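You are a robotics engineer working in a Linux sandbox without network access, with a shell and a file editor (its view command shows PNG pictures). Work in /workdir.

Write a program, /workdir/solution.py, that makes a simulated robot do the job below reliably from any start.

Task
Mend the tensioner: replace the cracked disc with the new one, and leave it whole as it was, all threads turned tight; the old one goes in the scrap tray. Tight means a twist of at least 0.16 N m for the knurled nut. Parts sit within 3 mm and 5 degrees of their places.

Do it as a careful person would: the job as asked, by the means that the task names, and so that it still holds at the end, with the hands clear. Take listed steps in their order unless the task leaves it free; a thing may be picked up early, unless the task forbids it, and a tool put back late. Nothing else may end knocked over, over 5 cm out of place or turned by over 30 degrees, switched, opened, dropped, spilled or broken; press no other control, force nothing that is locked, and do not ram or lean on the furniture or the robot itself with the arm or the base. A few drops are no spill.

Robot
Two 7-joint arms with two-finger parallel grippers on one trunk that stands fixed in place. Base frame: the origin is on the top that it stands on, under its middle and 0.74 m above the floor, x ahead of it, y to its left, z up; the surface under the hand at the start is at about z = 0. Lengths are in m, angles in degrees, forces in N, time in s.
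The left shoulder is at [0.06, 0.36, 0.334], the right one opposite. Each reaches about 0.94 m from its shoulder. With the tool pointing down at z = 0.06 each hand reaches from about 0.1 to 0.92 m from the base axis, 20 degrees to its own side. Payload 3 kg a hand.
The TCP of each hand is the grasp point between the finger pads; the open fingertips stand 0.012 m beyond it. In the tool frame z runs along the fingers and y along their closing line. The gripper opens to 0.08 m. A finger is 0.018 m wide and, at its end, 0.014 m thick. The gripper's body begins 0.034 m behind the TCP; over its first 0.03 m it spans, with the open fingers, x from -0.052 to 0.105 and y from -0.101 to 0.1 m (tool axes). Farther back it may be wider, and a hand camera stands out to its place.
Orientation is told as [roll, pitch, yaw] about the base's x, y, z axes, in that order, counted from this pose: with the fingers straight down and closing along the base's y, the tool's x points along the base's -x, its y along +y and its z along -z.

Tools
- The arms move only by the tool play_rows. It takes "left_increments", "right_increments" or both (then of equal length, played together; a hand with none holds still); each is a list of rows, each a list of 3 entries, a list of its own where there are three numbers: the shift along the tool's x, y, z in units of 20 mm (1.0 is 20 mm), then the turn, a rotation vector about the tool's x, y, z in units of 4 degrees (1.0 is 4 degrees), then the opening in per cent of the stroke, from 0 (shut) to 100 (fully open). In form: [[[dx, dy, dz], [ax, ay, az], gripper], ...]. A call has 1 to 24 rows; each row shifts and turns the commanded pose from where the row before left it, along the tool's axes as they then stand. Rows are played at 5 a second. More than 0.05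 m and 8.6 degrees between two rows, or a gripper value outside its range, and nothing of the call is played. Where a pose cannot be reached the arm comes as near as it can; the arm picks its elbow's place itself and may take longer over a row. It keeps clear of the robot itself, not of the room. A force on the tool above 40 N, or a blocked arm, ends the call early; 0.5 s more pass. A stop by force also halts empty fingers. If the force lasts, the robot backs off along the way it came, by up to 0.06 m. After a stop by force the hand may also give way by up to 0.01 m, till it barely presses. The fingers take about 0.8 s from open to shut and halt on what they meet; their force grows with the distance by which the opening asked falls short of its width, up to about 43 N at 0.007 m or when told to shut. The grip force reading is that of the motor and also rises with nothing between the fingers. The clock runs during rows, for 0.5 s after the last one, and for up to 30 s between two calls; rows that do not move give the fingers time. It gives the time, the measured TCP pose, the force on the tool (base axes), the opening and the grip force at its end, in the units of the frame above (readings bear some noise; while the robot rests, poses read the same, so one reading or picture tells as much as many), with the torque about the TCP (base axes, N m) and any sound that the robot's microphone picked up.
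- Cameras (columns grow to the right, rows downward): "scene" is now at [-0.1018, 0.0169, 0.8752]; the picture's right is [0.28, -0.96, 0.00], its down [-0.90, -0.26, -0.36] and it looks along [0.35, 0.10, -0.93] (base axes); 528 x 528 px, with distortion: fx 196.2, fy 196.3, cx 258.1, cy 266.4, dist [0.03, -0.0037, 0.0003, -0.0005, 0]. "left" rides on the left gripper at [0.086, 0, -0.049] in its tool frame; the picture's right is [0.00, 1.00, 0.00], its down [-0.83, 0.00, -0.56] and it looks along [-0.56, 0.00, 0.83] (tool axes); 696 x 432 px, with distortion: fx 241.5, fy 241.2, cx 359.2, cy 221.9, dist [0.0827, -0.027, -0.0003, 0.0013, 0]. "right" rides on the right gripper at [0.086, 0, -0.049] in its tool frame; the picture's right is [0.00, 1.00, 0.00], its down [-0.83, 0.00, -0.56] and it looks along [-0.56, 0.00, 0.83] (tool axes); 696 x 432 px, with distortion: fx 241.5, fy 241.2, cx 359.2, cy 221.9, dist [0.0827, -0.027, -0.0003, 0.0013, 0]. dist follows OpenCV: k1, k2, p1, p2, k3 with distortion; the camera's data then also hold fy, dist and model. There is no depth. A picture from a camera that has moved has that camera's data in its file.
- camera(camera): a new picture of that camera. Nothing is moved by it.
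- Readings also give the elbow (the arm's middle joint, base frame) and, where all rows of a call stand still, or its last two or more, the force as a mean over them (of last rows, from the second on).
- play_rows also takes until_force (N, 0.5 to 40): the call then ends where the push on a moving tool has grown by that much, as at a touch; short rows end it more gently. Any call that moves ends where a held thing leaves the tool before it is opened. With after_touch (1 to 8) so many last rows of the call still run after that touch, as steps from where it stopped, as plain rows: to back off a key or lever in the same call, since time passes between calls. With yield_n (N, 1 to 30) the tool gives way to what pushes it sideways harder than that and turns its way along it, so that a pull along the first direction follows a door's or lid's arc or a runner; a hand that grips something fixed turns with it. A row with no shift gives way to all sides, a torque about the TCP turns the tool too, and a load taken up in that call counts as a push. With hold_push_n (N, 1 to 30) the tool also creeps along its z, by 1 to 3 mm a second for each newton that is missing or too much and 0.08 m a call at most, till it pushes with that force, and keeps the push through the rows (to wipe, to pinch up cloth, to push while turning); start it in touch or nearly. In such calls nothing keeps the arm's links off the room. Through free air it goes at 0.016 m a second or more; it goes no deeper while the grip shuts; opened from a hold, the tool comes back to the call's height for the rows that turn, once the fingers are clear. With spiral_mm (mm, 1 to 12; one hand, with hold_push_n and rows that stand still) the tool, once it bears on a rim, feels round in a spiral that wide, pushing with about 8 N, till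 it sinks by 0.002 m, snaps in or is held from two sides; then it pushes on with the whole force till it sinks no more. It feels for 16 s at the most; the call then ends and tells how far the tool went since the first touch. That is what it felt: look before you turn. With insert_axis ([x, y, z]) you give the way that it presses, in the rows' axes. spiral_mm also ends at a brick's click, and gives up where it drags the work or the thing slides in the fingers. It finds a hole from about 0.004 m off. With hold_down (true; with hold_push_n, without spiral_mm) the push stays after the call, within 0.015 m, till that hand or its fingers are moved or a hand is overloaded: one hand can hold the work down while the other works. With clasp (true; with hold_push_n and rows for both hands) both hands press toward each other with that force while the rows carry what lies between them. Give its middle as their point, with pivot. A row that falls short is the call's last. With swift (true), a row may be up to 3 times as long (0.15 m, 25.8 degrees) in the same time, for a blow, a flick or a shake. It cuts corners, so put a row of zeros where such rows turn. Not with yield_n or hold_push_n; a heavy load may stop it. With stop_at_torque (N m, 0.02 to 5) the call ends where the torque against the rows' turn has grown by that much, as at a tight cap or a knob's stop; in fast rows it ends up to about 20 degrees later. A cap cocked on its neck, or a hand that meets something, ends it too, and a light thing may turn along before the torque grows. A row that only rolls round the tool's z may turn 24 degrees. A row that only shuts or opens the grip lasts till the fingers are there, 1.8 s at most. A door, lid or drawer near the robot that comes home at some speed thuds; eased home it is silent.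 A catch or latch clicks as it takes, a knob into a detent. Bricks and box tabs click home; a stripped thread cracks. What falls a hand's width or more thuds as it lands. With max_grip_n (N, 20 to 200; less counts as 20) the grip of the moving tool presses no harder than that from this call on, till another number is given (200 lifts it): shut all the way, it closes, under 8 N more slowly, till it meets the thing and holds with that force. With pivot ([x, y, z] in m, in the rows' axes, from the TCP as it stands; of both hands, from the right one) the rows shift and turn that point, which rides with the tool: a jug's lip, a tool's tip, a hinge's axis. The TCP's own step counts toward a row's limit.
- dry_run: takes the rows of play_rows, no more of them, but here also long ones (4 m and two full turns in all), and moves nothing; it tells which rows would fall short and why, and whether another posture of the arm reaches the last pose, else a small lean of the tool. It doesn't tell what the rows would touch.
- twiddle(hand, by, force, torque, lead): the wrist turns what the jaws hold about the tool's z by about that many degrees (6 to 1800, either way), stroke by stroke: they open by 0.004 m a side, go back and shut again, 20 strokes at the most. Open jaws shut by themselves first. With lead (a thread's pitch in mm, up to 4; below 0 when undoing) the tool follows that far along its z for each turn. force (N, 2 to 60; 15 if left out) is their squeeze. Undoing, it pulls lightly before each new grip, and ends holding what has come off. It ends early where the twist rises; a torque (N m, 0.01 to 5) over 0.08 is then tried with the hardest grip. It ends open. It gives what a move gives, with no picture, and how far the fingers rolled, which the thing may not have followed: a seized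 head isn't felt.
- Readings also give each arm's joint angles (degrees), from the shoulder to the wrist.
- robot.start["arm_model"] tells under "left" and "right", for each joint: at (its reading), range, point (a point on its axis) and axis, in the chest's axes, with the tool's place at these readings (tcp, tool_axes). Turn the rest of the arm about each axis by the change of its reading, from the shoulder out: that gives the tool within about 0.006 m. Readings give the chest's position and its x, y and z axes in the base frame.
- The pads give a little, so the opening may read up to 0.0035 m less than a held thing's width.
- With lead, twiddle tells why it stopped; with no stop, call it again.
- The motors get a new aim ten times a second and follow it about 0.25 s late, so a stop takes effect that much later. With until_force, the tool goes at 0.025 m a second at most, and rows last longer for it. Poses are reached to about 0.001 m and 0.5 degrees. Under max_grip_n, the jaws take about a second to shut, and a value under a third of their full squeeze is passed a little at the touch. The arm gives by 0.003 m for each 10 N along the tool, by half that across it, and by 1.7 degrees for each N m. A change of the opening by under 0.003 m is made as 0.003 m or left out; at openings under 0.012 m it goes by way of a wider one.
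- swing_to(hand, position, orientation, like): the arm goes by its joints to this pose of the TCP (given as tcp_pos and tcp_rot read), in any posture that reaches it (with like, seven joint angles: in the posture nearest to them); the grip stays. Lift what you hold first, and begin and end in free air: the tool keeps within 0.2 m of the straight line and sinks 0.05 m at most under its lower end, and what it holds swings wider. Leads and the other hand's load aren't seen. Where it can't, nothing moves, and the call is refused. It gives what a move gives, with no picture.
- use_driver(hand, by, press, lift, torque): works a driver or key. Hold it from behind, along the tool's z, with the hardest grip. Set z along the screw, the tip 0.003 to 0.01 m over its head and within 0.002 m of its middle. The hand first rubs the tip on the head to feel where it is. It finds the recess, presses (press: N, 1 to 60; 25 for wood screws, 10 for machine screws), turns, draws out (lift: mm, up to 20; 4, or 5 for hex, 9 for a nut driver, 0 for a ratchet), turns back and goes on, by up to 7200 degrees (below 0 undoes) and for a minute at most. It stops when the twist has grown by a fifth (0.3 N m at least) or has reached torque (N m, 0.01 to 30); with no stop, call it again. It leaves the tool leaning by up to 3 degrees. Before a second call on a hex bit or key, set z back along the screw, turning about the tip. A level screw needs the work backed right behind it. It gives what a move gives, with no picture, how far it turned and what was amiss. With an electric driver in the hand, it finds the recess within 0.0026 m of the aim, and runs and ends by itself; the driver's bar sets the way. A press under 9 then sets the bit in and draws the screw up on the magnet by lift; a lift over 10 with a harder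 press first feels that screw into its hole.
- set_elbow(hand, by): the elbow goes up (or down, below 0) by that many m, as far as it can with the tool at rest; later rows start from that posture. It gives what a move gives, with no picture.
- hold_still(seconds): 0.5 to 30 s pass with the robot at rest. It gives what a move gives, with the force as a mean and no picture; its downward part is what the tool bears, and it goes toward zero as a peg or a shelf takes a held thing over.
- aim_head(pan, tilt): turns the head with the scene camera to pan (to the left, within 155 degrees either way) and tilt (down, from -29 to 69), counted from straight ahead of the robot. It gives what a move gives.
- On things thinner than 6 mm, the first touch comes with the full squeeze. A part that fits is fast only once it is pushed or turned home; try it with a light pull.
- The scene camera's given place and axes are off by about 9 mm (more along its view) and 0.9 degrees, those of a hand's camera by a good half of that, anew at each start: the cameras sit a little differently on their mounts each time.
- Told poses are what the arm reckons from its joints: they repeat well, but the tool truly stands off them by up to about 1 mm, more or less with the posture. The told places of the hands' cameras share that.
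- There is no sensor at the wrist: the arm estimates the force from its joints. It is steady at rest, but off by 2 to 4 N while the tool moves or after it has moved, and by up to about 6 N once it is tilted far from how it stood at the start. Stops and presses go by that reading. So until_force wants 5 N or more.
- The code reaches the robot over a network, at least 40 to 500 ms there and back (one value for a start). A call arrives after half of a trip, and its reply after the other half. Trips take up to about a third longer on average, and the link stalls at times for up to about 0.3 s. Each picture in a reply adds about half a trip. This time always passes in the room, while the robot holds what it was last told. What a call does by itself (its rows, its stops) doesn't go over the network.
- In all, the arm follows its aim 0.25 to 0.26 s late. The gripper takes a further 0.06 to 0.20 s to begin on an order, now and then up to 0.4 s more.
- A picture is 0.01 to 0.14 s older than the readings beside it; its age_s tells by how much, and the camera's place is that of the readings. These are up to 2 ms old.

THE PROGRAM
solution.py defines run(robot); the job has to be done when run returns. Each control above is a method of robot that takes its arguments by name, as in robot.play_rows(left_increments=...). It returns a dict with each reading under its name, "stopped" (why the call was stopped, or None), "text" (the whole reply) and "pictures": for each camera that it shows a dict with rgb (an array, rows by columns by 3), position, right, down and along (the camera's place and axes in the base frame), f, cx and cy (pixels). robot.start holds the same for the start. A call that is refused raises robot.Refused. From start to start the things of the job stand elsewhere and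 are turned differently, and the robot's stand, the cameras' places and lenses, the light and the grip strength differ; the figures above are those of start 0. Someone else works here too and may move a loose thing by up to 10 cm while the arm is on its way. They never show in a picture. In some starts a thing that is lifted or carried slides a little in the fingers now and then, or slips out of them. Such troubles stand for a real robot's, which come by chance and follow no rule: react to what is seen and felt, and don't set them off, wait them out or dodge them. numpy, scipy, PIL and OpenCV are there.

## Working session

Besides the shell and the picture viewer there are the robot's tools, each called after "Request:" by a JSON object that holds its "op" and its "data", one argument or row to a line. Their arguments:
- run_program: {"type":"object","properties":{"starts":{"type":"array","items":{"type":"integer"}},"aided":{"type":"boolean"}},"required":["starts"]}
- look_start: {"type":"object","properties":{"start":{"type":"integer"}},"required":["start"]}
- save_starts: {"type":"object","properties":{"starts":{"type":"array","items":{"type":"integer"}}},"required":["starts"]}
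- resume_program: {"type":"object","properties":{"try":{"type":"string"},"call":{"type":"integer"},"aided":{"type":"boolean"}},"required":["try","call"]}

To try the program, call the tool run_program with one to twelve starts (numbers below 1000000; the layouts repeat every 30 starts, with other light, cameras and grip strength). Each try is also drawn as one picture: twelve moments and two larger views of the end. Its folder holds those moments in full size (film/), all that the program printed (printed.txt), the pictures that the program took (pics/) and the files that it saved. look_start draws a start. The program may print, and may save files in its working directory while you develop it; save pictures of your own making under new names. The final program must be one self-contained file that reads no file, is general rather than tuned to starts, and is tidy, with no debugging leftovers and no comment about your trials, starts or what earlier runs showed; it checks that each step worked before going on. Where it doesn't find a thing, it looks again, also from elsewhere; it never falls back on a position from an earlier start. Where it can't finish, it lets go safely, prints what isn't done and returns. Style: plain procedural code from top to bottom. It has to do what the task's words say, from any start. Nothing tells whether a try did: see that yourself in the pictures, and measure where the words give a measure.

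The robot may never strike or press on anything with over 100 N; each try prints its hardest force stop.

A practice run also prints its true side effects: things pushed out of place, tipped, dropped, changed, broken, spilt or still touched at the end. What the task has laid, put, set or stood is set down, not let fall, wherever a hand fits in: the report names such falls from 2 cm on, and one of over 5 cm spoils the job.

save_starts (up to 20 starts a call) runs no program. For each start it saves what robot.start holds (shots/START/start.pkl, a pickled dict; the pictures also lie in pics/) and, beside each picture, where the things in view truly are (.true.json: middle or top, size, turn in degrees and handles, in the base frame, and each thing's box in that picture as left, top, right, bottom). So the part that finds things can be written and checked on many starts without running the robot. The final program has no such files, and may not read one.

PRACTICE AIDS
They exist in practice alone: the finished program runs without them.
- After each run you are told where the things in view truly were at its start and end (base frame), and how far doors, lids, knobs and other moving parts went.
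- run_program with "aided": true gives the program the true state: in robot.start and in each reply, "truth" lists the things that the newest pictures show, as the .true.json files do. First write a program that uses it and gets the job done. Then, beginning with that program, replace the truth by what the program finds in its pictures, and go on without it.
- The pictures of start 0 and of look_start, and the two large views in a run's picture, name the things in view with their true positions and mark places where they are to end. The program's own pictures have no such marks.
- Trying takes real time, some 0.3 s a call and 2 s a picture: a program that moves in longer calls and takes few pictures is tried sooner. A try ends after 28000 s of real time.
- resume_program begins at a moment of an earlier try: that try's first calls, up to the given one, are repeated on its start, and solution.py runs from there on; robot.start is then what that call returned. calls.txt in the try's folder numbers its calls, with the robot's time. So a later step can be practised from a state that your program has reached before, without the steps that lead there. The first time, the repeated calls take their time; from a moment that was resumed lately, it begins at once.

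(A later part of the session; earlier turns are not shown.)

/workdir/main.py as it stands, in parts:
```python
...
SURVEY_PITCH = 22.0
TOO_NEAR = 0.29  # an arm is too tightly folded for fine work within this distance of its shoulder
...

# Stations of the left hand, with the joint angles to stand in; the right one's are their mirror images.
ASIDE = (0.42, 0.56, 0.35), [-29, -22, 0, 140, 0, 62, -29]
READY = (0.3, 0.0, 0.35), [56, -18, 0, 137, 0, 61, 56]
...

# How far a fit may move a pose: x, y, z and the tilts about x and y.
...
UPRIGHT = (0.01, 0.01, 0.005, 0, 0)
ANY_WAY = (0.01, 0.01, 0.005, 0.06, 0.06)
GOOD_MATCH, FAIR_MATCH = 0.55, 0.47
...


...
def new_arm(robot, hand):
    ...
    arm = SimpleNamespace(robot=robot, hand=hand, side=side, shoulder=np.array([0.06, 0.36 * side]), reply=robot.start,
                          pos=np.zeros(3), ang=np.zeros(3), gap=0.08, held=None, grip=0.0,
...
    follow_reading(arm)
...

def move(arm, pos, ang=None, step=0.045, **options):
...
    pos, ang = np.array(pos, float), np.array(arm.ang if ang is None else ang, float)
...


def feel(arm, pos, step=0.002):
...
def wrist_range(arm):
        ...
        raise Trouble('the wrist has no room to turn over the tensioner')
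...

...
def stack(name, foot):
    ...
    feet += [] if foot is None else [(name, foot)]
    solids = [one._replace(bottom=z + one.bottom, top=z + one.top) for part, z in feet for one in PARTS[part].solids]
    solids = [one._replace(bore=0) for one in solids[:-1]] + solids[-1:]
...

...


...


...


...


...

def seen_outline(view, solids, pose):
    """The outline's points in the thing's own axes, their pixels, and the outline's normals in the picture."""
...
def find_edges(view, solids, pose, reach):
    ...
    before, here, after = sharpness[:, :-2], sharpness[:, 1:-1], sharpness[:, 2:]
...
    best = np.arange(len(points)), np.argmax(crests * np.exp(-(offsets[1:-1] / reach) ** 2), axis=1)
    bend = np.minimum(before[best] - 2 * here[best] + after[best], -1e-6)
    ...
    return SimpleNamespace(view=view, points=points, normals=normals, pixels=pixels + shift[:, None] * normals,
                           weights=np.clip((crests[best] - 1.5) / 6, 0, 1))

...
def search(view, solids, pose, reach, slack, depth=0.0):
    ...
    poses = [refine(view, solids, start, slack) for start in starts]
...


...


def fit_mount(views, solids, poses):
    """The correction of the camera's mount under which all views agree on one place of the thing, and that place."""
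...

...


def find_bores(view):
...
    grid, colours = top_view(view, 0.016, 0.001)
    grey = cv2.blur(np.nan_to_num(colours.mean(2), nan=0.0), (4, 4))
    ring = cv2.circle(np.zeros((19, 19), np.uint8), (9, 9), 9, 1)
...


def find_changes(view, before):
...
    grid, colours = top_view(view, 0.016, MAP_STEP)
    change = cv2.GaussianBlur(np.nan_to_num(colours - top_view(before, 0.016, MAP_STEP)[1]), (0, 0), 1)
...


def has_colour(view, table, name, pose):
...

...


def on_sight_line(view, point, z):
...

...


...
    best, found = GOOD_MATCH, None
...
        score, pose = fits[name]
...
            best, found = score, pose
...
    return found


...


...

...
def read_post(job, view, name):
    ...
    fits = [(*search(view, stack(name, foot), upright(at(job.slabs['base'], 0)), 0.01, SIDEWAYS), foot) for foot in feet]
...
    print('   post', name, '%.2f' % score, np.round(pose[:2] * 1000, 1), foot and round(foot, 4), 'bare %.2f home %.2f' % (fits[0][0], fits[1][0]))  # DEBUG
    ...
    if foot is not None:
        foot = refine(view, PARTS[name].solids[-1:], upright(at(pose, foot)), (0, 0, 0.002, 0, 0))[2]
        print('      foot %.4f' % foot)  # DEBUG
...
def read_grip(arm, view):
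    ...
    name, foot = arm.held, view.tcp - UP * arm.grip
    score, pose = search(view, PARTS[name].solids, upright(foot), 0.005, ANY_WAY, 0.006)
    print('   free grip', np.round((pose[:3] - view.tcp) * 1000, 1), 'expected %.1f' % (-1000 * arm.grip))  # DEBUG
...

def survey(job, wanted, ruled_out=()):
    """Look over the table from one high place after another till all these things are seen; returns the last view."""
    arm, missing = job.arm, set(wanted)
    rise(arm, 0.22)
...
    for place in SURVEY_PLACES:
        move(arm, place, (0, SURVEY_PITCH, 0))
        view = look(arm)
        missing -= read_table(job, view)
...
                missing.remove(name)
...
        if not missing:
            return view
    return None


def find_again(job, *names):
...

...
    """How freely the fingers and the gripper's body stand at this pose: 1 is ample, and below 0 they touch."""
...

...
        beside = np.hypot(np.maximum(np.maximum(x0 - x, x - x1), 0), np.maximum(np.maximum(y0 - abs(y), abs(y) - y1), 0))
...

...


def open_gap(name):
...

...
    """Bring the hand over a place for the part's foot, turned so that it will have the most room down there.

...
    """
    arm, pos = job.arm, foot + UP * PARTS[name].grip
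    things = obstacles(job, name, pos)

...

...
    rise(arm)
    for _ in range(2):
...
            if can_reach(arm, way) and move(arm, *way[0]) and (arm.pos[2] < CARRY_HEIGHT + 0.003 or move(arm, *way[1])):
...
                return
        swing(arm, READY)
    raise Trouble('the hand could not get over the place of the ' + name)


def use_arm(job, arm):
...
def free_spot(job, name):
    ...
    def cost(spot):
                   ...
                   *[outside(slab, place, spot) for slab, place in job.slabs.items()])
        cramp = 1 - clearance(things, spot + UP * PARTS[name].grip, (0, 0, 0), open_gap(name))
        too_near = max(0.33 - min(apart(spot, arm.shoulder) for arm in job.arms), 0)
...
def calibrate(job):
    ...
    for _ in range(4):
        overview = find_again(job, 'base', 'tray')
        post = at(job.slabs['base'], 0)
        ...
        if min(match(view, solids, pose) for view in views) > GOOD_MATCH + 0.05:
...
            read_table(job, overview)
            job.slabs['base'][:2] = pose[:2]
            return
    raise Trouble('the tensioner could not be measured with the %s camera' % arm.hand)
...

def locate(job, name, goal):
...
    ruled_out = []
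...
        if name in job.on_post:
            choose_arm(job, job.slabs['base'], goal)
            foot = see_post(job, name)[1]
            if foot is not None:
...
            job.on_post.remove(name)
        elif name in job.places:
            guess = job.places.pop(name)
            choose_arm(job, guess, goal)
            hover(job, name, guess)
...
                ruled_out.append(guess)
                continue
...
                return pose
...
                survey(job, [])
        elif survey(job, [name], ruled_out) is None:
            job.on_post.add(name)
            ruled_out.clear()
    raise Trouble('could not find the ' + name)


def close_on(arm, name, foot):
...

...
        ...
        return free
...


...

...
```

View /workdir/tmp/a.png

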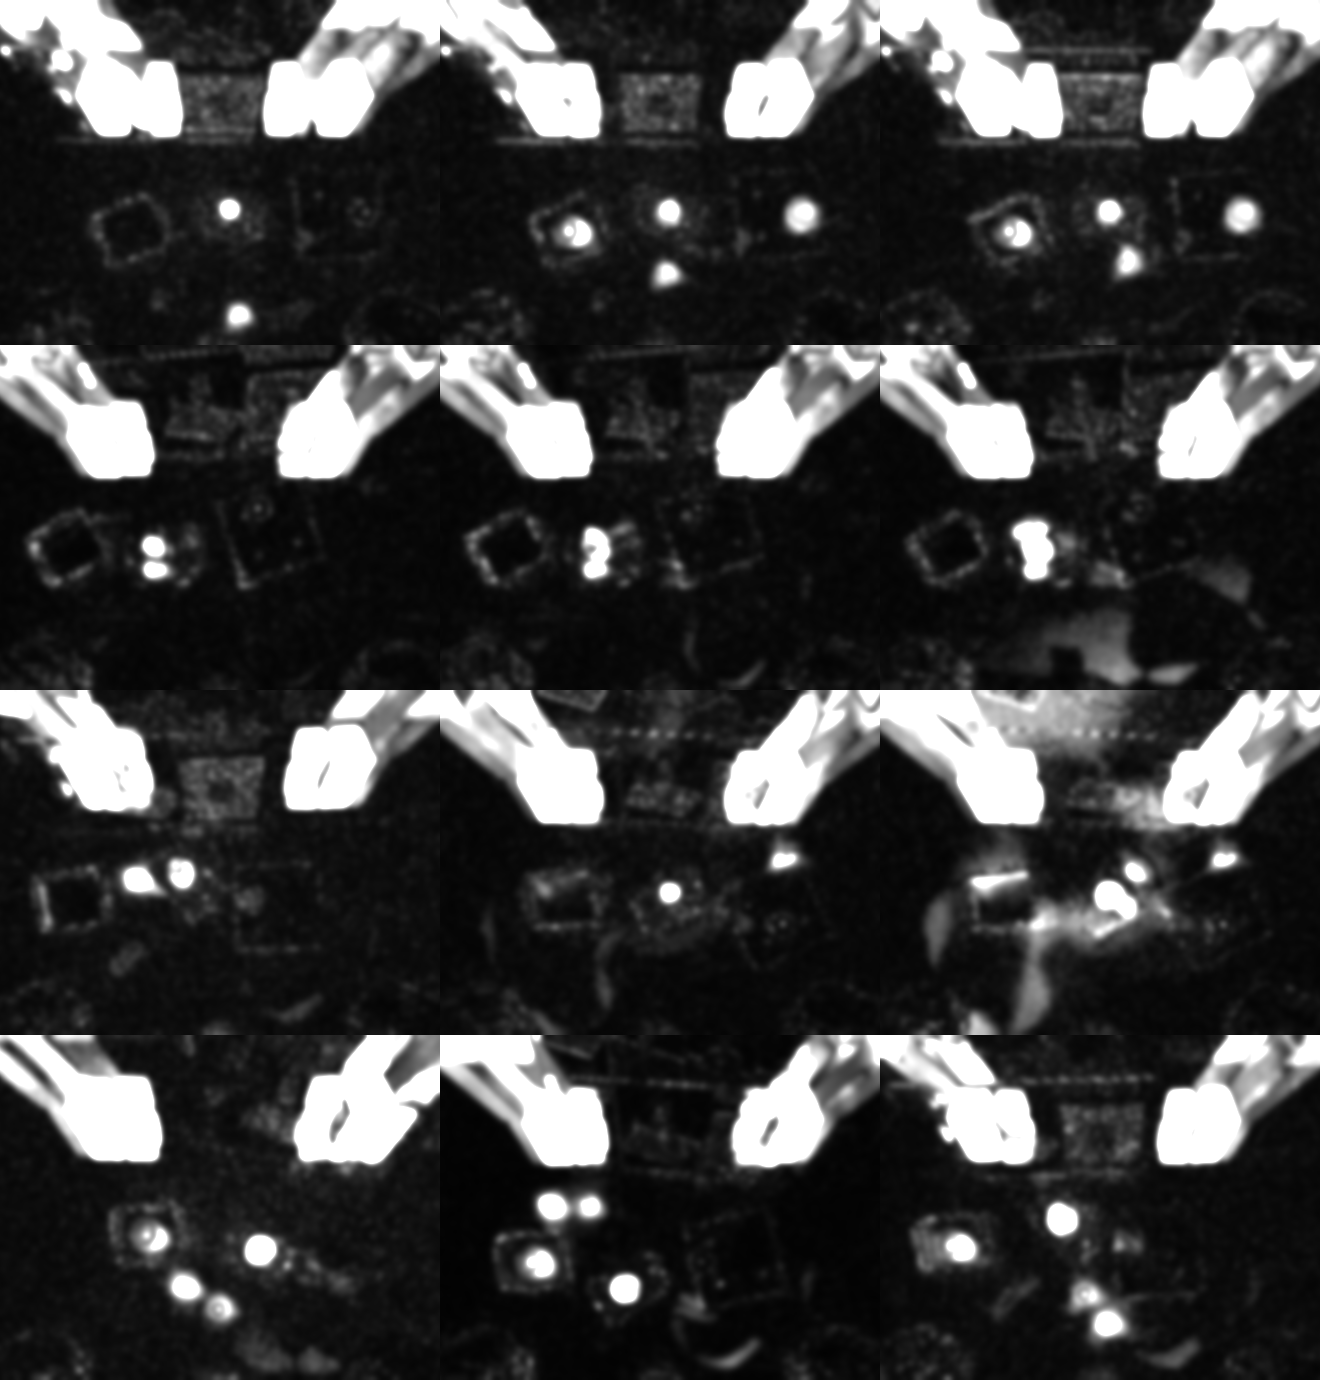

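```bash
cd /workdir && cmp main.py old/main_v2b.py && cat > tmp/edit1.py <<'E'
import re
s=open('/workdir/main.py').read()
def rep(a,b,n=1):
    global s
    assert s.count(a)>=1, a
    assert n==0 or s.count(a)==n, (a,s.count(a))
    s=s.replace(a,b)
def fn(name,new):
    """replace a whole top-level function"""
    global s
    m=re.search(r'^def %s\(.*?(?=^def |^# -----|\Z)'%name,s,re.S|re.M)
    assert m,name
    s=s[:m.start()]+(new.strip('\n')+'\n\n\n' if new else '')+s[m.end():]

rep('''TOO_NEAR = 0.29  # an arm is too tightly folded for fine work within this distance of its shoulder
''','''TOO_NEAR = 0.29  # an arm is too tightly folded for fine work within this distance of its shoulder
LEAST_PITCH, MOST_PITCH = -15.0, 30.0  # of a hand with its fingertips on the table
''')
rep('''READY = (0.3, 0.0, 0.35), [56, -18, 0, 137, 0, 61, 56]
''','''READY = (0.3, 0.0, 0.35), [56, -18, 0, 137, 0, 61, 56]
MEETING = np.array([0.35, 0.0, 0.3])  # where one hand passes a part to the other
''')
rep('''gap=0.08, held=None, grip=0.0, fix=np.zeros(6), table=None)''','''gap=0.08, held=None, grip=0.0,
                          fix=np.zeros(6), table=None, first_view=None)''')
fn('move','''
def move(arm, pos, ang=None, step=0.045, **options):
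    """Move the tool in a straight line, gently if it carries a part; True if it got there."""
    pos, ang = np.array(pos, float), np.array(arm.ang if ang is None else ang, float)
    rows = line_rows(arm.pos, arm.ang, pos, ang, arm.gap, min(step, 0.015) if arm.held else step, 8.0)
    return play(arm, rows, pos, ang, **options)
''')
fn('shape','')
rep("for part, z in feet for one in shape(part)]","for part, z in feet for one in PARTS[part].solids]")
rep("shape(name)[-1:]","PARTS[name].solids[-1:]")
rep("search(view, shape(name), upright(foot), 0.005","search(view, PARTS[name].solids, upright(foot), 0.005")
rep('''def seen_outline(view''','''def middle(name, pose):
    return placed(UP * PARTS[name].height / 2, pose)


def lean_of(pose):
    return math.degrees(tilt(pose).magnitude())


def resting(name, spot, lean=0, bearing=0):
    """The pose of a part with its middle over this spot of the floor and its axis leaning toward that bearing."""
    part, lean, bearing = PARTS[name], math.radians(lean), math.radians(bearing)
    pose = np.array([0, 0, 0, -lean * math.sin(bearing), lean * math.cos(bearing)])
    over = part.radius * math.sin(lean) + part.height / 2 * abs(math.cos(lean))
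    return pose + upright(spot + UP * over - middle(name, pose))


def best_of(fits):
    return max(fits, key=lambda fit: fit[0])


def seen_outline(view''')
rep("    return max(((match(view, solids, pose), pose) for pose in poses), key=lambda fit: fit[0])\n","    return best_of((match(view, solids, pose), pose) for pose in poses)\n")
rep("score, pose, foot = max(fits, key=lambda fit: fit[0])","score, pose, foot = best_of(fits)")
rep('''def fit_mount(''','''def fit_flat(view, name, spot, reach):
    """The best match and pose of a part that lies on one of its faces near this spot; only the nut's two differ."""
    leans = (0, 180) if name == 'nut' else (0,)
    return best_of(search(view, PARTS[name].solids, resting(name, spot, lean), reach, SIDEWAYS) for lean in leans)


def fit_mount(''')
fn('find_bores','''
def peaks(grid, values, least, width):
    """The grid's points at which the values are the highest within a square of so many cells; the highest first."""
    tops = (values > least) & (values == cv2.dilate(values, np.ones((width, width))))
    return list(grid[tops][np.argsort(-values[tops])])


def find_bores(view):
    """Points, a part's height over the table, that are darker than a ring all round them."""
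    grid, colours = top_view(view, 0.016, 0.001)
    grey = cv2.blur(np.nan_to_num(colours.mean(2), nan=0.0), (4, 4))
    ring = cv2.circle(np.zeros((19, 19), np.uint8), (9, 9), 9, 1)
    return peaks(grid, np.where(grey > 1, cv2.erode(grey, ring) - grey, 0), 0.08, 15)


def find_changes(view, before):
    """Points, a part's height over the table, where something has come or gone between two views from one place."""
    grid, colours = top_view(view, 0.016, MAP_STEP)
    change = cv2.GaussianBlur(np.nan_to_num(colours - top_view(before, 0.016, MAP_STEP)[1]), (0, 0), 1)
    change = np.linalg.norm(change - np.median(change, axis=(0, 1)), axis=2)
    return peaks(grid, cv2.GaussianBlur(change, (0, 0), 3), 0.28, 15)
''')
fn('floor_at','''
def floor_under(job, xy):
    """The spot on the table, or on the flat thing that stands there, under this place."""
    return at(xy, max([0.0] + [SLABS[name].floor for name, place in job.slabs.items() if outside(name, place, xy) < 0.002]))
''')
fn('is_hidden','''
def is_open(job, view, name, spot):
    """Whether this part could be seen at a spot: not too far aside, nor behind the post, the leaflet, an arm or a part."""
    others = [(place, PARTS[other].radius) for other, place in job.places.items() if other != name]
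    others += [(arm.shoulder, 0.13) for arm in job.arms] + [(point, 0.01 + point[3] / 4) for point in job.walls]
    return (apart(spot, view.tcp) < 1.3 * view.tcp[2] and all(apart(spot, place) > radius for place, radius in others)
            and all(apart(on_sight_line(view, spot, z), job.slabs['base']) > 0.017 for z in np.linspace(0.04, 0.09, 6)))
''')
fn('find_part','''
def find_flat(job, view, name, bores):
    """The pose of a part that lies flat and has one of these bores, or None."""
    best, found = GOOD_MATCH, None
    for bore in [bore for bore in bores if is_open(job, view, name, bore)][:20]:
        floor = floor_under(job, bore)[2]
        spot = at(on_sight_line(view, bore, floor + PARTS[name].height), floor)
        fits = {other: fit_flat(view, other, spot, 0.002) for other in {name, 'nut', 'new disc'}}
        score, pose = fits[name]
        if score > best and score >= best_of(fits.values())[0] and has_colour(view, job.arm.table, name, pose):
            best, found = score, pose
    print('   find', name, len(bores), '%.2f' % best, found if found is None else np.round(found[:3] * 1000, 1), found is not None and round(lean_of(found)))  # DEBUG
    return found


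def find_near(job, view, name, spot):
    """The pose of a part that lies flat near this spot, or leans or stands on its rim right at it; else None."""
    solids, flat = PARTS[name].solids, find_flat(job, view, name, find_bores(view))
    fits = [(GOOD_MATCH + 0.05, None) if flat is None else (match(view, solids, flat) + 0.12, flat)]
    for lean in (20, 40, 65, 90, 140) if fits[0][0] < 0.87 else ():
        for bearing in range(0, 360, 30):
            foot = floor_under(job, spot + PARTS[name].radius * (lean != 90) * axes((0, 0, bearing))[:, 0] * np.sign(lean - 90))
            score, pose = search(view, solids, resting(name, at(spot, foot[2]), lean, bearing), 0.014, ANY_WAY)
            if has_colour(view, job.arm.table, name, pose) and is_open(job, view, name, middle(name, pose)):
                fits.append((score, pose))
    print('   lie', name, ['%.2f/%.0f' % (f[0], -1 if f[1] is None else lean_of(f[1])) for f in fits[:1] + sorted(fits[1:], key=lambda f: -f[0])[:3]])  # DEBUG
    return best_of(fits)[1]


def find_far(job, view, name, ruled_out):
    """The spot where a part seems to lie in a view from high up, or None. Only a change can be a part that was lost."""
    def likely(points):
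        return [point for point in points if all(apart(point, place) > 0.018 for place in ruled_out)]

    bores, changes, before = likely(find_bores(view)), [], job.arm.first_view
    if before and apart(view.tcp, before.tcp) < 0.01:
        changes = likely(find_changes(view, before))
        bores = [bore for bore in bores if any(apart(bore, change) < 0.025 for change in changes)]
    pose = find_flat(job, view, name, bores)
    if pose is not None:
        return floor_under(job, pose)
    print('   changes', [np.round(p[:2] * 1000).tolist() for p in changes if is_open(job, view, name, p)])  # DEBUG
    return next((floor_under(job, point) for point in changes if is_open(job, view, name, point)), None)
''')
fn('survey','''
def survey(job, wanted, ruled_out=()):
    """Look over the table from one high place after another till all these things are seen; returns the last view."""
    arm, missing = job.arm, set(wanted)
    rise(arm, 0.22)
    if not arm.held:
        arm.gap = 0.08
    for place in SURVEY_PLACES:
        move(arm, place, (0, SURVEY_PITCH, 0))
        view = look(arm)
        missing -= read_table(job, view)
        for name in missing & set(PARTS) if 'base' in job.slabs else ():
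            spot = find_far(job, view, name, ruled_out)
            if spot is not None:
                job.places[name] = spot
                missing.remove(name)
        arm.first_view = arm.first_view or view
        if not missing:
            return view
    return None
''')
fn('clearance','''
def clearance(things, pos, ang, gap):
    """How freely the fingers and the gripper's body stand at this pose: 1 is ample, and below 0 they touch."""
    x, y, ahead = np.transpose((things[:, [0, 1, 3]] - pos) @ axes(ang))

    def room(x0, x1, y0, y1, front):
        beside = np.hypot(np.maximum(np.maximum(x0 - x, x - x1), 0), np.maximum(np.maximum(y0 - abs(y), abs(y) - y1), 0))
        return np.maximum(beside - things[:, 2], 6 * (ahead - front)).min()

    finger_back = gap / 2 + 0.014 + 0.6 * np.clip(0.012 - ahead, 0, 0.046)
    return min(room(-0.009, 0.009, gap / 2 - 0.006, finger_back, 0.012) / 0.012,
               room(-0.052, 0.105, 0, 0.101, -0.034) / 0.03, 1.0)
''')
fn('hover','''
def hover(job, name, foot, pitches=(0,), bearing=None):
    """Bring the hand over a place for the part's foot, turned so that it will have the most room down there.

    It takes a later one of the pitches only if it would touch otherwise. Given a bearing, the fingers close across that.
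    """
    arm, pos = job.arm, foot + UP * PARTS[name].grip
    things = obstacles(job, name, pos)

    def cost(ang):
        room = clearance(things, pos, ang, open_gap(name))
        return max(-room, 0), pitches.index(ang[1]), abs(ang[2]) / 2000 - room

    yaws = -arm.side * np.arange(-30.0, 181, 10) if bearing is None else bearing % 180 + np.array([-180, 0])
    rise(arm)
    for _ in range(2):
        for ang in sorted(((0, pitch, yaw) for pitch in pitches for yaw in yaws), key=cost):
            way = [(at(pos, z), ang) for z in (np.clip(arm.pos[2], CARRY_HEIGHT, 0.3), CARRY_HEIGHT, pos[2])]
            if can_reach(arm, way) and move(arm, *way[0]) and (arm.pos[2] < CARRY_HEIGHT + 0.003 or move(arm, *way[1])):
                note(arm, 'hover %s clear %.2f' % (name, clearance(things, pos, ang, open_gap(name))))  # DEBUG
                return
        swing(arm, READY)
    raise Trouble('the hand could not get over the place of the ' + name)
''')
rep("clearance(things, spot + UP * PARTS[name].grip, 0, open_gap(name))","clearance(things, spot + UP * PARTS[name].grip, (0, 0, 0), open_gap(name))")
rep('''            arm.fix = overview.fix = fix
            read_table(job, overview)
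            job.slabs['base'][:2] = pose[:2]
''','''            arm.fix[:] = fix
            read_table(job, overview)
            job.slabs['base'][:2] = pose[:2]
''')
fn('locate','''
def locate(job, name, goal):
    """Bring a hand that can also reach the goal over the part, wherever that is now; returns the part's pose."""
    ruled_out = []
    for _ in range(16):
        if name in job.on_post:
            choose_arm(job, job.slabs['base'], goal)
            foot = see_post(job, name)[1]
            if foot is not None:
                return upright(at(job.slabs['base'], foot))
            job.on_post.remove(name)
        elif name in job.places:
            guess = job.places.pop(name)
            choose_arm(job, guess, goal)
            hover(job, name, guess)
            pose = find_near(job, look(job.arm), name, guess)
            if pose is None:
                ruled_out.append(guess)
                continue
            job.places[name] = floor_under(job, middle(name, pose))
            if apart(job.places[name], guess) < 0.006:
                return pose
            if apart(job.places[name], guess) > 0.025:
                survey(job, [])
        elif survey(job, [name], ruled_out) is None:
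            job.on_post.add(name)
            ruled_out.clear()
    raise Trouble('could not find the ' + name)
''')
fn('take_loose','''
def look_closely(job, name, pose):
    """Measure a loose part once more, from just above it; returns its pose, or None if it isn't there."""
    view, solids = look(job.arm), PARTS[name].solids
    score, flat = fit_flat(view, name, floor_under(job, middle(name, pose)), 0.006)
    free_score, free = search(view, solids, pose if is_askew(pose) else flat, 0.006, ANY_WAY, 0.012)
    print('   near', name, '%.2f %.2f' % (score, free_score), np.round(flat[:3] * 1000, 1), round(lean_of(flat)), np.round(free[:3] * 1000, 1), round(lean_of(free)))  # DEBUG
    off_floor = np.linalg.norm(middle(name, free) - middle(name, flat)) > 0.004
    if free_score > max(score + 0.1, GOOD_MATCH) and off_floor and middle(name, free)[2] > PARTS[name].height / 2 - 0.002:
        return free
    return flat if score > GOOD_MATCH else None


def take_loose(job, name, pose):
    """Grip a loose part; True if it is upright in the fingers. Any other is righted and put down, to be taken anew."""
    arm, part = job.arm, PARTS[name]

    def grip_foot():
        return middle(name, pose) - UP * (part.grip - 0.004 if is_askew(pose) else part.height / 2)

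    axis = tilt(pose).apply(UP)
    hover(job, name, grip_foot(), (0, MOST_PITCH), math.degrees(math.atan2(axis[1], axis[0])) if is_askew(pose) else None)
    set_gap(arm, open_gap(name))
    pose = look_closely(job, name, pose) if move(arm, grip_foot() + UP * (part.grip + 0.035), step=0.025) else None
    if pose is None:
        return False
    job.places[name] = floor_under(job, middle(name, pose))
    foot = grip_foot() + UP * 0.003 * (arm.ang[1] > 10)
    move(arm, at(foot, arm.pos[2]))
    if not reach_for(arm, name, foot):
        if not is_askew(pose) or arm.pos[2] > foot[2] + part.grip + 0.012:
            return False
        move(arm, arm.pos + UP * 0.002)
    if not close_on(arm, name, foot[2]):
        return False
    outward = at(foot[:2] - job.slabs['base'][:2], 0)
    under_seat = part.radius + PARTS['seat'].radius + 0.003 - np.linalg.norm(outward)
    if under_seat > 0:
        move(arm, arm.pos + under_seat * outward / np.linalg.norm(outward) + UP * 0.001, step=0.003)

    x, _, z = tilt(pose).apply(UP) @ axes(arm.ang)
    pitch = (math.degrees(math.atan2(x, -z)) + 70) % 180 - 70  # of the hand, at which the part would be level
    if abs(pitch) > ASKEW:
        park(job, name, float(np.clip(pitch, LEAST_PITCH, MOST_PITCH)))
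    elif name == 'nut' and z > 0:
        turn_over(job, name)
        park(job, name)
    return arm.held is not None


def turn_over(job, name):
    """Pass the held part to the other hand, which takes it from the far side and so holds it the other way up."""
    giver, taker = sorted(job.arms, key=lambda arm: arm is not job.arm)
    between = 2 * PARTS[name].grip - PARTS[name].height

    def facing(arm, back):
        return MEETING + (0, arm.side * back, 0), (-90 * arm.side, 45 * arm.side, 0)

    rise(giver, MEETING[2] - 0.1)
    move(giver, *facing(giver, 0))
    note(giver, 'offers')  # DEBUG
    try:
        taker.gap = open_gap(name)
        move(taker, *facing(taker, between + 0.04))
        feel(taker, facing(taker, between)[0], 0.004)
        rest(giver)
        if not close_on(taker, name, taker.pos[2] - PARTS[name].grip):
            raise Trouble('the %s could not be turned over' % name)
        release(giver, name)
        job.arm = taker
    finally:
        idle = giver if job.arm is taker else taker
        move(idle, *facing(idle, 0.15))
        swing(idle, ASIDE)
''')
rep('''def resting(name''','''def is_askew(pose):
    return ASKEW < lean_of(pose) < 180 - ASKEW


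def resting(name''')
rep("GOOD_MATCH, FAIR_MATCH = 0.55, 0.47\n","GOOD_MATCH, FAIR_MATCH = 0.55, 0.47\nASKEW = 14.0  # degrees of lean that the fingers no longer take out as they close\n")
rep('''def take_from_post(job, name, foot):
    """Grip a part on the post, unscrewing it if it is the nut, and draw it clear; True if it is in the fingers."""
    arm = job.arm
''','''def take_from_post(job, name, pose):
    """Grip a part on the post, unscrewing it if it is the nut, and draw it clear; True if it is in the fingers."""
    arm, foot = job.arm, pose[:3]
''')
rep('''    for _ in range(6):
        foot = locate(job, name, goal)
        if (take_from_post if name in job.on_post else take_loose)(job, name, foot):''','''    for _ in range(8):
        pose = locate(job, name, goal)
        if (take_from_post if name in job.on_post else take_loose)(job, name, pose):''')
fn('set_down','''
def set_down(job, name, foot):
    """Lower the held part from over this place till it touches, and let go; True if it is then seen to lie there."""
    arm, pos = job.arm, foot + UP * PARTS[name].grip
    move(arm, pos + UP * 0.035, step=0.025)
    if feel(arm, pos + UP * (0.008 if abs(arm.ang[1]) < 5 else 0.02), 0.005):
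        feel(arm, pos - UP * 0.003, 0.0015)
    note(arm, 'set down ' + name)  # DEBUG
    release(arm, name)
    rise(arm, pos[2] + 0.06)
    view = look(arm)
    seen = find_flat(job, view, name, find_bores(view))
    job.places[name] = foot if seen is None else floor_under(job, seen)
    return seen is not None and apart(seen, foot) < 0.02
''')
fn('park','''
def park(job, name, pitch=0):
    spot = free_spot(job, name)
    hover(job, name, spot, (pitch,))
    set_down(job, name, spot)
    return True
''')
rep('''        middle = at(job.slabs['tray'], SLABS['tray'].floor)
        hover(job, name, middle)''','''        spot = at(job.slabs['tray'], SLABS['tray'].floor)
        hover(job, name, spot)''')
rep("if apart(place, middle) < 0.008:","if apart(place, spot) < 0.008:")
rep("at(place, middle[2])","at(place, spot[2])")
rep("if held is None or np.degrees(tilt(held).magnitude()) > 8:","if held is None or lean_of(held) > 8:")
rep("if np.degrees(tilt(held).magnitude()) > 2 else","if lean_of(held) > 2 else")
rep("job.places[name] = at(job.arm.pos, floor_at(job, job.arm.pos))","job.places[name] = floor_under(job, job.arm.pos)")
rep("        foot = locate(job, 'nut', job.slabs['base'])\n","        foot = locate(job, 'nut', job.slabs['base'])[:3]\n")
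rep('''    foot = locate(job, 'cracked disc', job.slabs['tray'])
    if outside('tray', job.slabs['tray'], foot) > -0.015:''','''    pose = locate(job, 'cracked disc', job.slabs['tray'])
    if outside('tray', job.slabs['tray'], pose) > -0.015:''')
rep('''    middle = np.clip(-arm.side * 60, low + half, high - half)
    return middle - half, middle + half''','''    centre = np.clip(-arm.side * 60, low + half, high - half)
    return centre - half, centre + half''')
rep('''    peaks = np.where((here > before) & (here >= after), here, 0)
    best = np.arange(len(points)), np.argmax(peaks * np.exp''','''    crests = np.where((here > before) & (here >= after), here, 0)
    best = np.arange(len(points)), np.argmax(crests * np.exp''')
rep("weights=np.clip((peaks[best] - 1.5)","weights=np.clip((crests[best] - 1.5)")
open('/workdir/main.py','w').write(s)
E
python3 tmp/edit1.py && python3 -m pyflakes main.py 2>&1 | grep -v "note\|dump" ; grep -n "floor_at\|find_part\|shape(\|solid(\|is_hidden" main.py; wc -l main.py
```

```text
python3.13: No module named pyflakes
1188 main.py
```

```bash
cd /workdir && cat > ed.py <<'E'
import re
s=open('/workdir/main.py').read()
def rep(a,b,n=1):
    global s
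    assert s.count(a)>=1, a
    assert n==0 or s.count(a)==n, (a,s.count(a))
    s=s.replace(a,b)
def fn(name,new):
    global s
    m=re.search(r'^def %s\(.*?(?=^def |^# -----|\Z)'%name,s,re.S|re.M)
    assert m,name
    s=s[:m.start()]+(new.strip('\n')+'\n\n\n' if new else '')+s[m.end():]
def save(): open('/workdir/main.py','w').write(s)
E
cat > tmp/edit2.py <<'E'
exec(open('/workdir/ed.py').read())
rep('''            foot = floor_under(job, spot + PARTS[name].radius * (lean != 90) * axes((0, 0, bearing))[:, 0] * np.sign(lean - 90))
            score, pose = search(view, solids, resting(name, at(spot, foot[2]), lean, bearing), 0.014, ANY_WAY)
''','''            lowest = spot - PARTS[name].radius * axes((0, lean, bearing))[:, 0]
            start = resting(name, at(spot, floor_under(job, lowest)[2]), lean, bearing)
            score, pose = search(view, solids, start, 0.014, ANY_WAY)
''')
rep('''        for name in missing & set(PARTS) if 'base' in job.slabs else ():
            spot = find_far(job, view, name, ruled_out)
''','''        for name in missing & set(PARTS):
            spot = find_far(job, view, name, ruled_out) if 'base' in job.slabs else None
''')
rep("overview = find_again(job, 'base', 'tray')","overview = find_again(job, 'base', 'tray', 'new disc')")
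rep('''    off_floor = np.linalg.norm(middle(name, free) - middle(name, flat)) > 0.004
    if free_score > max(score + 0.1, GOOD_MATCH) and off_floor and middle''','''    perched = is_askew(free) or np.linalg.norm(middle(name, free) - middle(name, flat)) > 0.004
    if free_score > max(score + 0.1, GOOD_MATCH) and perched and middle''')
rep('''        if not close_on(taker, name, taker.pos[2] - PARTS[name].grip):
            raise Trouble('the %s could not be turned over' % name)
        release(giver, name)
        job.arm = taker
    finally:
        idle = giver if job.arm is taker else taker
''','''        if close_on(taker, name, taker.pos[2] - PARTS[name].grip):
            job.arm = taker
    finally:
        idle = giver if job.arm is taker else taker
        release(idle, name)
''')
save()
E
python3 tmp/edit2.py; cat > tmp/t29.py <<'E'
exec(open('/workdir/tl.py').read())
import builtins
def jobfor(run,d):
    slabs={}
    for l in open(f'runs/{run}/log.txt'):
        m=re.match(r'   slab (\w+) \S+ \[ *(\S+) +(\S+) +(\S+?) *\]',l)
        if m: slabs[m.group(1)]=np.array([float(m.group(k)) for k in (2,3,4)])
        m=re.match(r'   calibrated .*\] \[ *(\S+) +(\S+?) *\] \[',l)
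        if m: slabs['base'][:2]=post=[float(m.group(k))/1000 for k in (1,2)]
    slabs['base'][:2]=post
    return SimpleNamespace(slabs=slabs,walls=np.zeros((0,4)),places={},arm=SimpleNamespace(table=d['table']),arms=[SimpleNamespace(shoulder=np.array([0.06,0.36*k])) for k in (1,-1)])
if __name__=='__main__':
  L=[]
  rng=np.random.default_rng(0)
  for run,i,name,c in (('019_start0',8,'nut',(0.269,0.131,0.026)),('019_start0',28,'cracked disc',(0.347,0.148,0.017)),('019_start8',28,'cracked disc',(0.358,-0.077,0.018)),('019_start7',18,'weight',(0.341,0.173,0.017)),('019_start8',8,'nut',(0.391,-0.258,0.014)),('019_start6',22,'weight',(0.127,0.3,0.017))):
    for k in (1,2,3):
        v,d=gv(run,i+k); job=jobfor(run,d); t=time.time()
        g=floor_under(job,np.array(c)+rng.uniform(-0.006,0.006,3))
        if k<3: pose=find_near(job,v,name,g); keep=pose if pose is not None else resting(name,g)
        else:
            job.arm=None; look=lambda a:v; pose=look_closely(job,name,keep)
        print('==',run,i+k,name,None if pose is None else (np.round((middle(name,pose)-c)*1000,1),round(lean_of(pose))),'%.1fs'%(time.time()-t))
        L.append(draw(v,PARTS[name].solids,pose if pose is not None else resting(name,g),k=2,size=150,label='%s %d %s'%(run[-1],i+k,pose is not None)))
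  grid(L,6,'tmp/a.png')
E
python3 tmp/t29.py
```

```text
   find nut 47 0.72 [268.4 131.1  34. ] 180
   lie nut ['0.84/180', '0.85/21', '0.78/18', '0.78/17']
== 019_start0 9 nut (array([ 3.2,  0.3, -9.7]), 21) 3.0s
   find nut 20 0.58 [268.  131.7  34. ] 180
   lie nut ['0.70/180', '0.85/16', '0.83/15', '0.81/17']
== 019_start0 10 nut (array([  2.6,   6.6, -14.7]), 16) 2.7s
   near nut 0.74 0.70 [268.3 131.   34. ] 180 [272.6 129.2   8.8] 16
== 019_start0 11 nut (array([-0.7,  0. ,  0. ]), 180) 0.2s
   find cracked disc 33 0.55 None False
   lie cracked disc ['0.60/-1', '0.99/35', '0.99/35', '0.99/35']
== 019_start0 29 cracked disc (array([ 0.4,  0.3, -0.8]), 35) 2.8s
   find cracked disc 32 0.55 None False
   lie cracked disc ['0.60/-1', '0.96/35', '0.96/35', '0.96/35']
== 019_start0 30 cracked disc (array([ 0. ,  1.2, -0.9]), 35) 3.2s
   near cracked disc 0.33 0.92 [346.4 144.    0. ] 0 [344.8 147.6  12.1] 36
== 019_start0 31 cracked disc (array([ 0.9,  0.5, -0.5]), 36) 0.1s
   find cracked disc 36 0.55 None False
   lie cracked disc ['0.60/-1', '0.97/38', '0.97/38', '0.97/38']
== 019_start8 29 cracked disc (array([-0.3, -0.2, -0.2]), 38) 2.6s
   find cracked disc 20 0.55 None False
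   lie cracked disc ['0.60/-1', '0.97/38', '0.97/38', '0.97/38']
== 019_start8 30 cracked disc (array([-0.1, -0.1, -0.4]), 38) 2.6s
   near cracked disc 0.42 0.84 [363.5 -77.2   0. ] 0 [355.5 -73.9  14.1] 39
== 019_start8 31 cracked disc (array([-0.9,  0. ,  0.4]), 39) 0.1s
   find weight 54 0.55 None False
   lie weight ['0.60/-1', '1.00/92', '1.00/88', '0.83/84']
== 019_start7 19 weight (array([ 1. , -0.5, -1.7]), 92) 2.5s
   find weight 26 0.55 None False
   lie weight ['0.60/-1', '0.97/90', '0.96/91', '0.85/134']
== 019_start7 20 weight (array([ 1.1,  0.9, -2.7]), 90) 2.2s
   near weight 0.34 0.87 [347.4 177.4   0. ] 0 [340.7 180.6  16. ] 88
== 019_start7 21 weight (array([ 0.8, -0.3, -0.8]), 88) 0.1s
   find nut 6 0.55 None False
   lie nut ['0.60/-1', '0.82/92', '0.74/90', '0.73/79']
== 019_start8 9 nut (array([-0.2, -1.2, -1.2]), 92) 1.9s
   find nut 10 0.57 [ 380.5 -251.6    0. ] 0
   lie nut ['0.69/0', '0.76/91', '0.73/34', '0.73/38']
== 019_start8 10 nut (array([ 2.9, -4.2, -9.2]), 91) 2.2s
   near nut 0.49 0.71 [ 396.1 -260.     0. ] 0 [ 383.  -258.6   13.6] 93
== 019_start8 11 nut (array([-0.1, -1. , -0.8]), 93) 0.2s
   find weight 26 0.55 None False
   lie weight ['0.60/-1']
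== 019_start6 23 weight None 2.3s
   find weight 30 0.55 None False
   lie weight ['0.60/-1']
== 019_start6 24 weight None 2.4s
   near weight 0.48 0.60 [125.2 300.7   0. ] 0 [125.6 303.2  -4.8] 6
== 019_start6 25 weight None 0.1s
```

View /workdir/tmp/a.png

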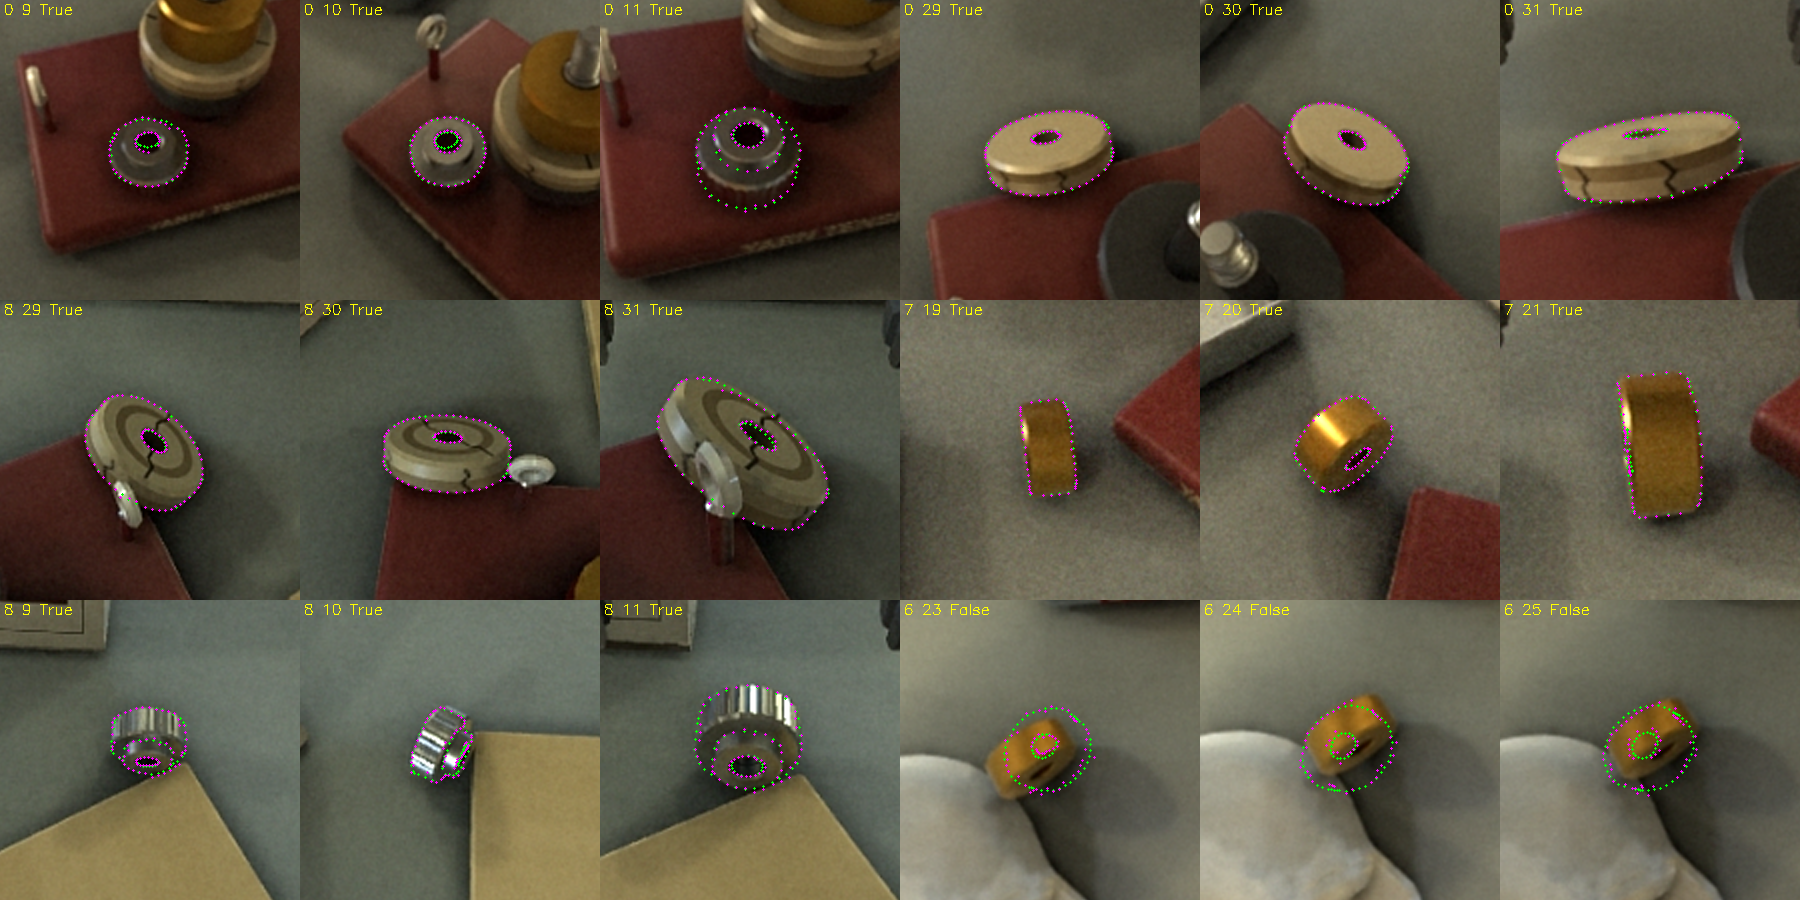

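```bash
cd /workdir && cat > tmp/edit3.py <<'E'
exec(open('/workdir/ed.py').read())
rep("search(view, solids, start, 0.014, ANY_WAY)","search(view, solids, start, 0.014, TILTING)")
rep("ANY_WAY = (0.01, 0.01, 0.005, 0.06, 0.06)\n","TILTING = (0.01, 0.01, 0.0003, 0.06, 0.06)\nANY_WAY = (0.01, 0.01, 0.005, 0.06, 0.06)\n")
save()
E
python3 tmp/edit3.py; python3 tmp/t29.py | grep -v find; cat > tmp/t30.py <<'E'
__name__='x'
exec(open('/workdir/tmp/t29.py').read())
from multiprocessing import Pool
import io, contextlib
cv2.setNumThreads(1)
def one(a):
    run,i,name,f,kind=a
    v,d=gv(run,i); job=jobfor(run,d); b=io.StringIO()
    global look
    with contextlib.redirect_stdout(b):
        if kind=='near':
            look=lambda a:v; pose=look_closely(job,name,resting(name,f))
        else: pose=find_near(job,v,name,f)
    last=b.getvalue().strip().split('\n')[-1].strip()
    return a,None if pose is None else (np.round((middle(name,pose)-f)[:2]*1000,1).tolist(),round(lean_of(pose))),last
A=[]
rng=np.random.default_rng(1)
for run in sorted(p.split('/')[-1] for p in glob.glob('runs/018*')):
    for i,n,s,f in find_views(run):
        v,d=gv(run,i)
        if 0.11<v.tcp[2]<0.14 and apart(f,v.tcp)<0.03: A.append((run,i,n,f,'hover'))
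        elif v.tcp[2]<0.065: A.append((run,i,n,f,'near'))
    # empty spots: near the post, on the board
    for i,n,foot,xy in post_views(run):
        if foot is None and rng.random()<0.6:
            v,d=gv(run,i); job=jobfor(run,d)
            if d['held']: continue
    for i,n,foot,xy in post_views(run):
        v,d=gv(run,i)
        if not d['held'] and rng.random()<0.5:
            job=jobfor(run,d); a=rng.uniform(0,6.3); r=rng.uniform(0.02,0.07)
            A.append((run,i,['nut','new disc','cracked disc','weight'][rng.integers(4)],floor_under(job,xy+r*np.array([np.cos(a),np.sin(a)])),'empty'))
with Pool(8) as p: R=p.map(one,A)
for k in ('hover','near','empty'):
    print(k,sum(a[4]==k for a,_,_ in R))
    for a,r,last in R:
        if a[4]!=k: continue
        if k=='empty': show=r is not None
        else: show=r is None or r[1]!=0 or np.hypot(*r[0])>1.5 or (k=='hover' and last.count('/')>1)
        if show: print('  ',a[0][-2:],a[1],a[2],r,last[:110])
E
nproc; time python3 tmp/t30.py
```

```text
   lie nut ['0.84/180', '0.78/24', '0.76/21', '0.71/25']
== 019_start0 9 nut (array([-0.6,  0.1,  0. ]), 180) 2.8s
   lie nut ['0.70/180', '0.75/21', '0.72/22', '0.71/21']
== 019_start0 10 nut (array([ 0.7,  3.7, -9. ]), 21) 2.7s
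   near nut 0.75 0.70 [268.3 131.   34. ] 180 [271.9 129.3   9.4] 17
== 019_start0 11 nut (array([-0.7,  0. ,  0. ]), 180) 0.2s
   lie cracked disc ['0.60/-1', '0.97/34', '0.97/34', '0.97/34']
== 019_start0 29 cracked disc (array([ 1.3,  0.4, -2.4]), 34) 3.0s
   lie cracked disc ['0.60/-1', '0.96/34', '0.96/34', '0.96/36']
== 019_start0 30 cracked disc (array([ 0.3,  1.9, -2.3]), 34) 3.4s
   near cracked disc 0.34 0.92 [346.5 144.2   0. ] 0 [344.9 147.6  12. ] 36
== 019_start0 31 cracked disc (array([ 0.9,  0.5, -0.5]), 36) 0.1s
   lie cracked disc ['0.60/-1', '0.97/38', '0.97/39', '0.96/37']
== 019_start8 29 cracked disc (array([-0.7, -0.2,  0.6]), 38) 2.7s
   lie cracked disc ['0.60/-1', '0.97/37', '0.97/38', '0.97/38']
== 019_start8 30 cracked disc (array([ 0.2, -0.9, -2. ]), 37) 2.4s
   near cracked disc 0.43 0.84 [363.4 -77.2   0. ] 0 [355.5 -73.9  14.1] 39
== 019_start8 31 cracked disc (array([-0.9,  0. ,  0.4]), 39) 0.1s
   lie weight ['0.60/-1', '1.00/92', '0.98/88', '0.85/84']
== 019_start7 19 weight (array([ 0.2, -0.5, -0.4]), 92) 2.5s
   lie weight ['0.60/-1', '1.00/91', '0.99/90', '0.81/48']
== 019_start7 20 weight (array([ 0.5,  0. , -0.9]), 91) 2.4s
   near weight 0.32 0.85 [347.8 165.9   0. ] 0 [340.6 180.5  16.2] 88
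== 019_start7 21 weight (array([ 0.6, -0.4, -0.5]), 88) 0.1s
   lie nut ['0.60/-1', '0.86/92', '0.76/36', '0.75/19']
== 019_start8 9 nut (array([-0.7, -1.4, -0.4]), 92) 2.0s
   lie nut ['0.69/0', '0.74/63', '0.69/92', '0.68/87']
== 019_start8 10 nut (array([-0.7,  0.3,  1.9]), 63) 2.2s
   near nut 0.49 0.61 [ 396.2 -260.1    0. ] 0 [ 376.4 -263.1   13.4] 66
== 019_start8 11 nut (array([-7.6, -2.9,  2.7]), 66) 0.2s
   lie weight ['0.60/-1']
== 019_start6 23 weight None 2.3s
   lie weight ['0.60/-1']
== 019_start6 24 weight None 2.5s
   near weight 0.48 0.60 [125.2 300.7   0. ] 0 [125.6 303.2  -4.8] 6
== 019_start6 25 weight None 0.1s
2Traceback (most recent call last):
  File "/workdir/tmp/t30.py", line 33, in <module>
    with Pool(8) as p: R=p.map(one,A)
                         ~~~~~^^^^^^^
    return self._map_async(func, iterable, mapstar, chunksize).get()
           ~~~~~~~~~~~~~~~~~~~~~~~~~~~~~~~~~~~~~~~~~~~~~~~~~~~~~~~^^
    raise self._value
    put(task)
    ~~~^^^^^^
    self._send_bytes(_ForkingPickler.dumps(obj))
                     ~~~~~~~~~~~~~~~~~~~~~^^^^^
    cls(buf, protocol).dump(obj)
    ~~~~~~~~~~~~~~~~~~~~~~~^^^^^
_pickle.PicklingError: Can't pickle <function one at 0x7f39ca2272e0>: import of module 'x' failed

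real	0m0.712s
user	0m0.643s
sys	0m0.180s
```

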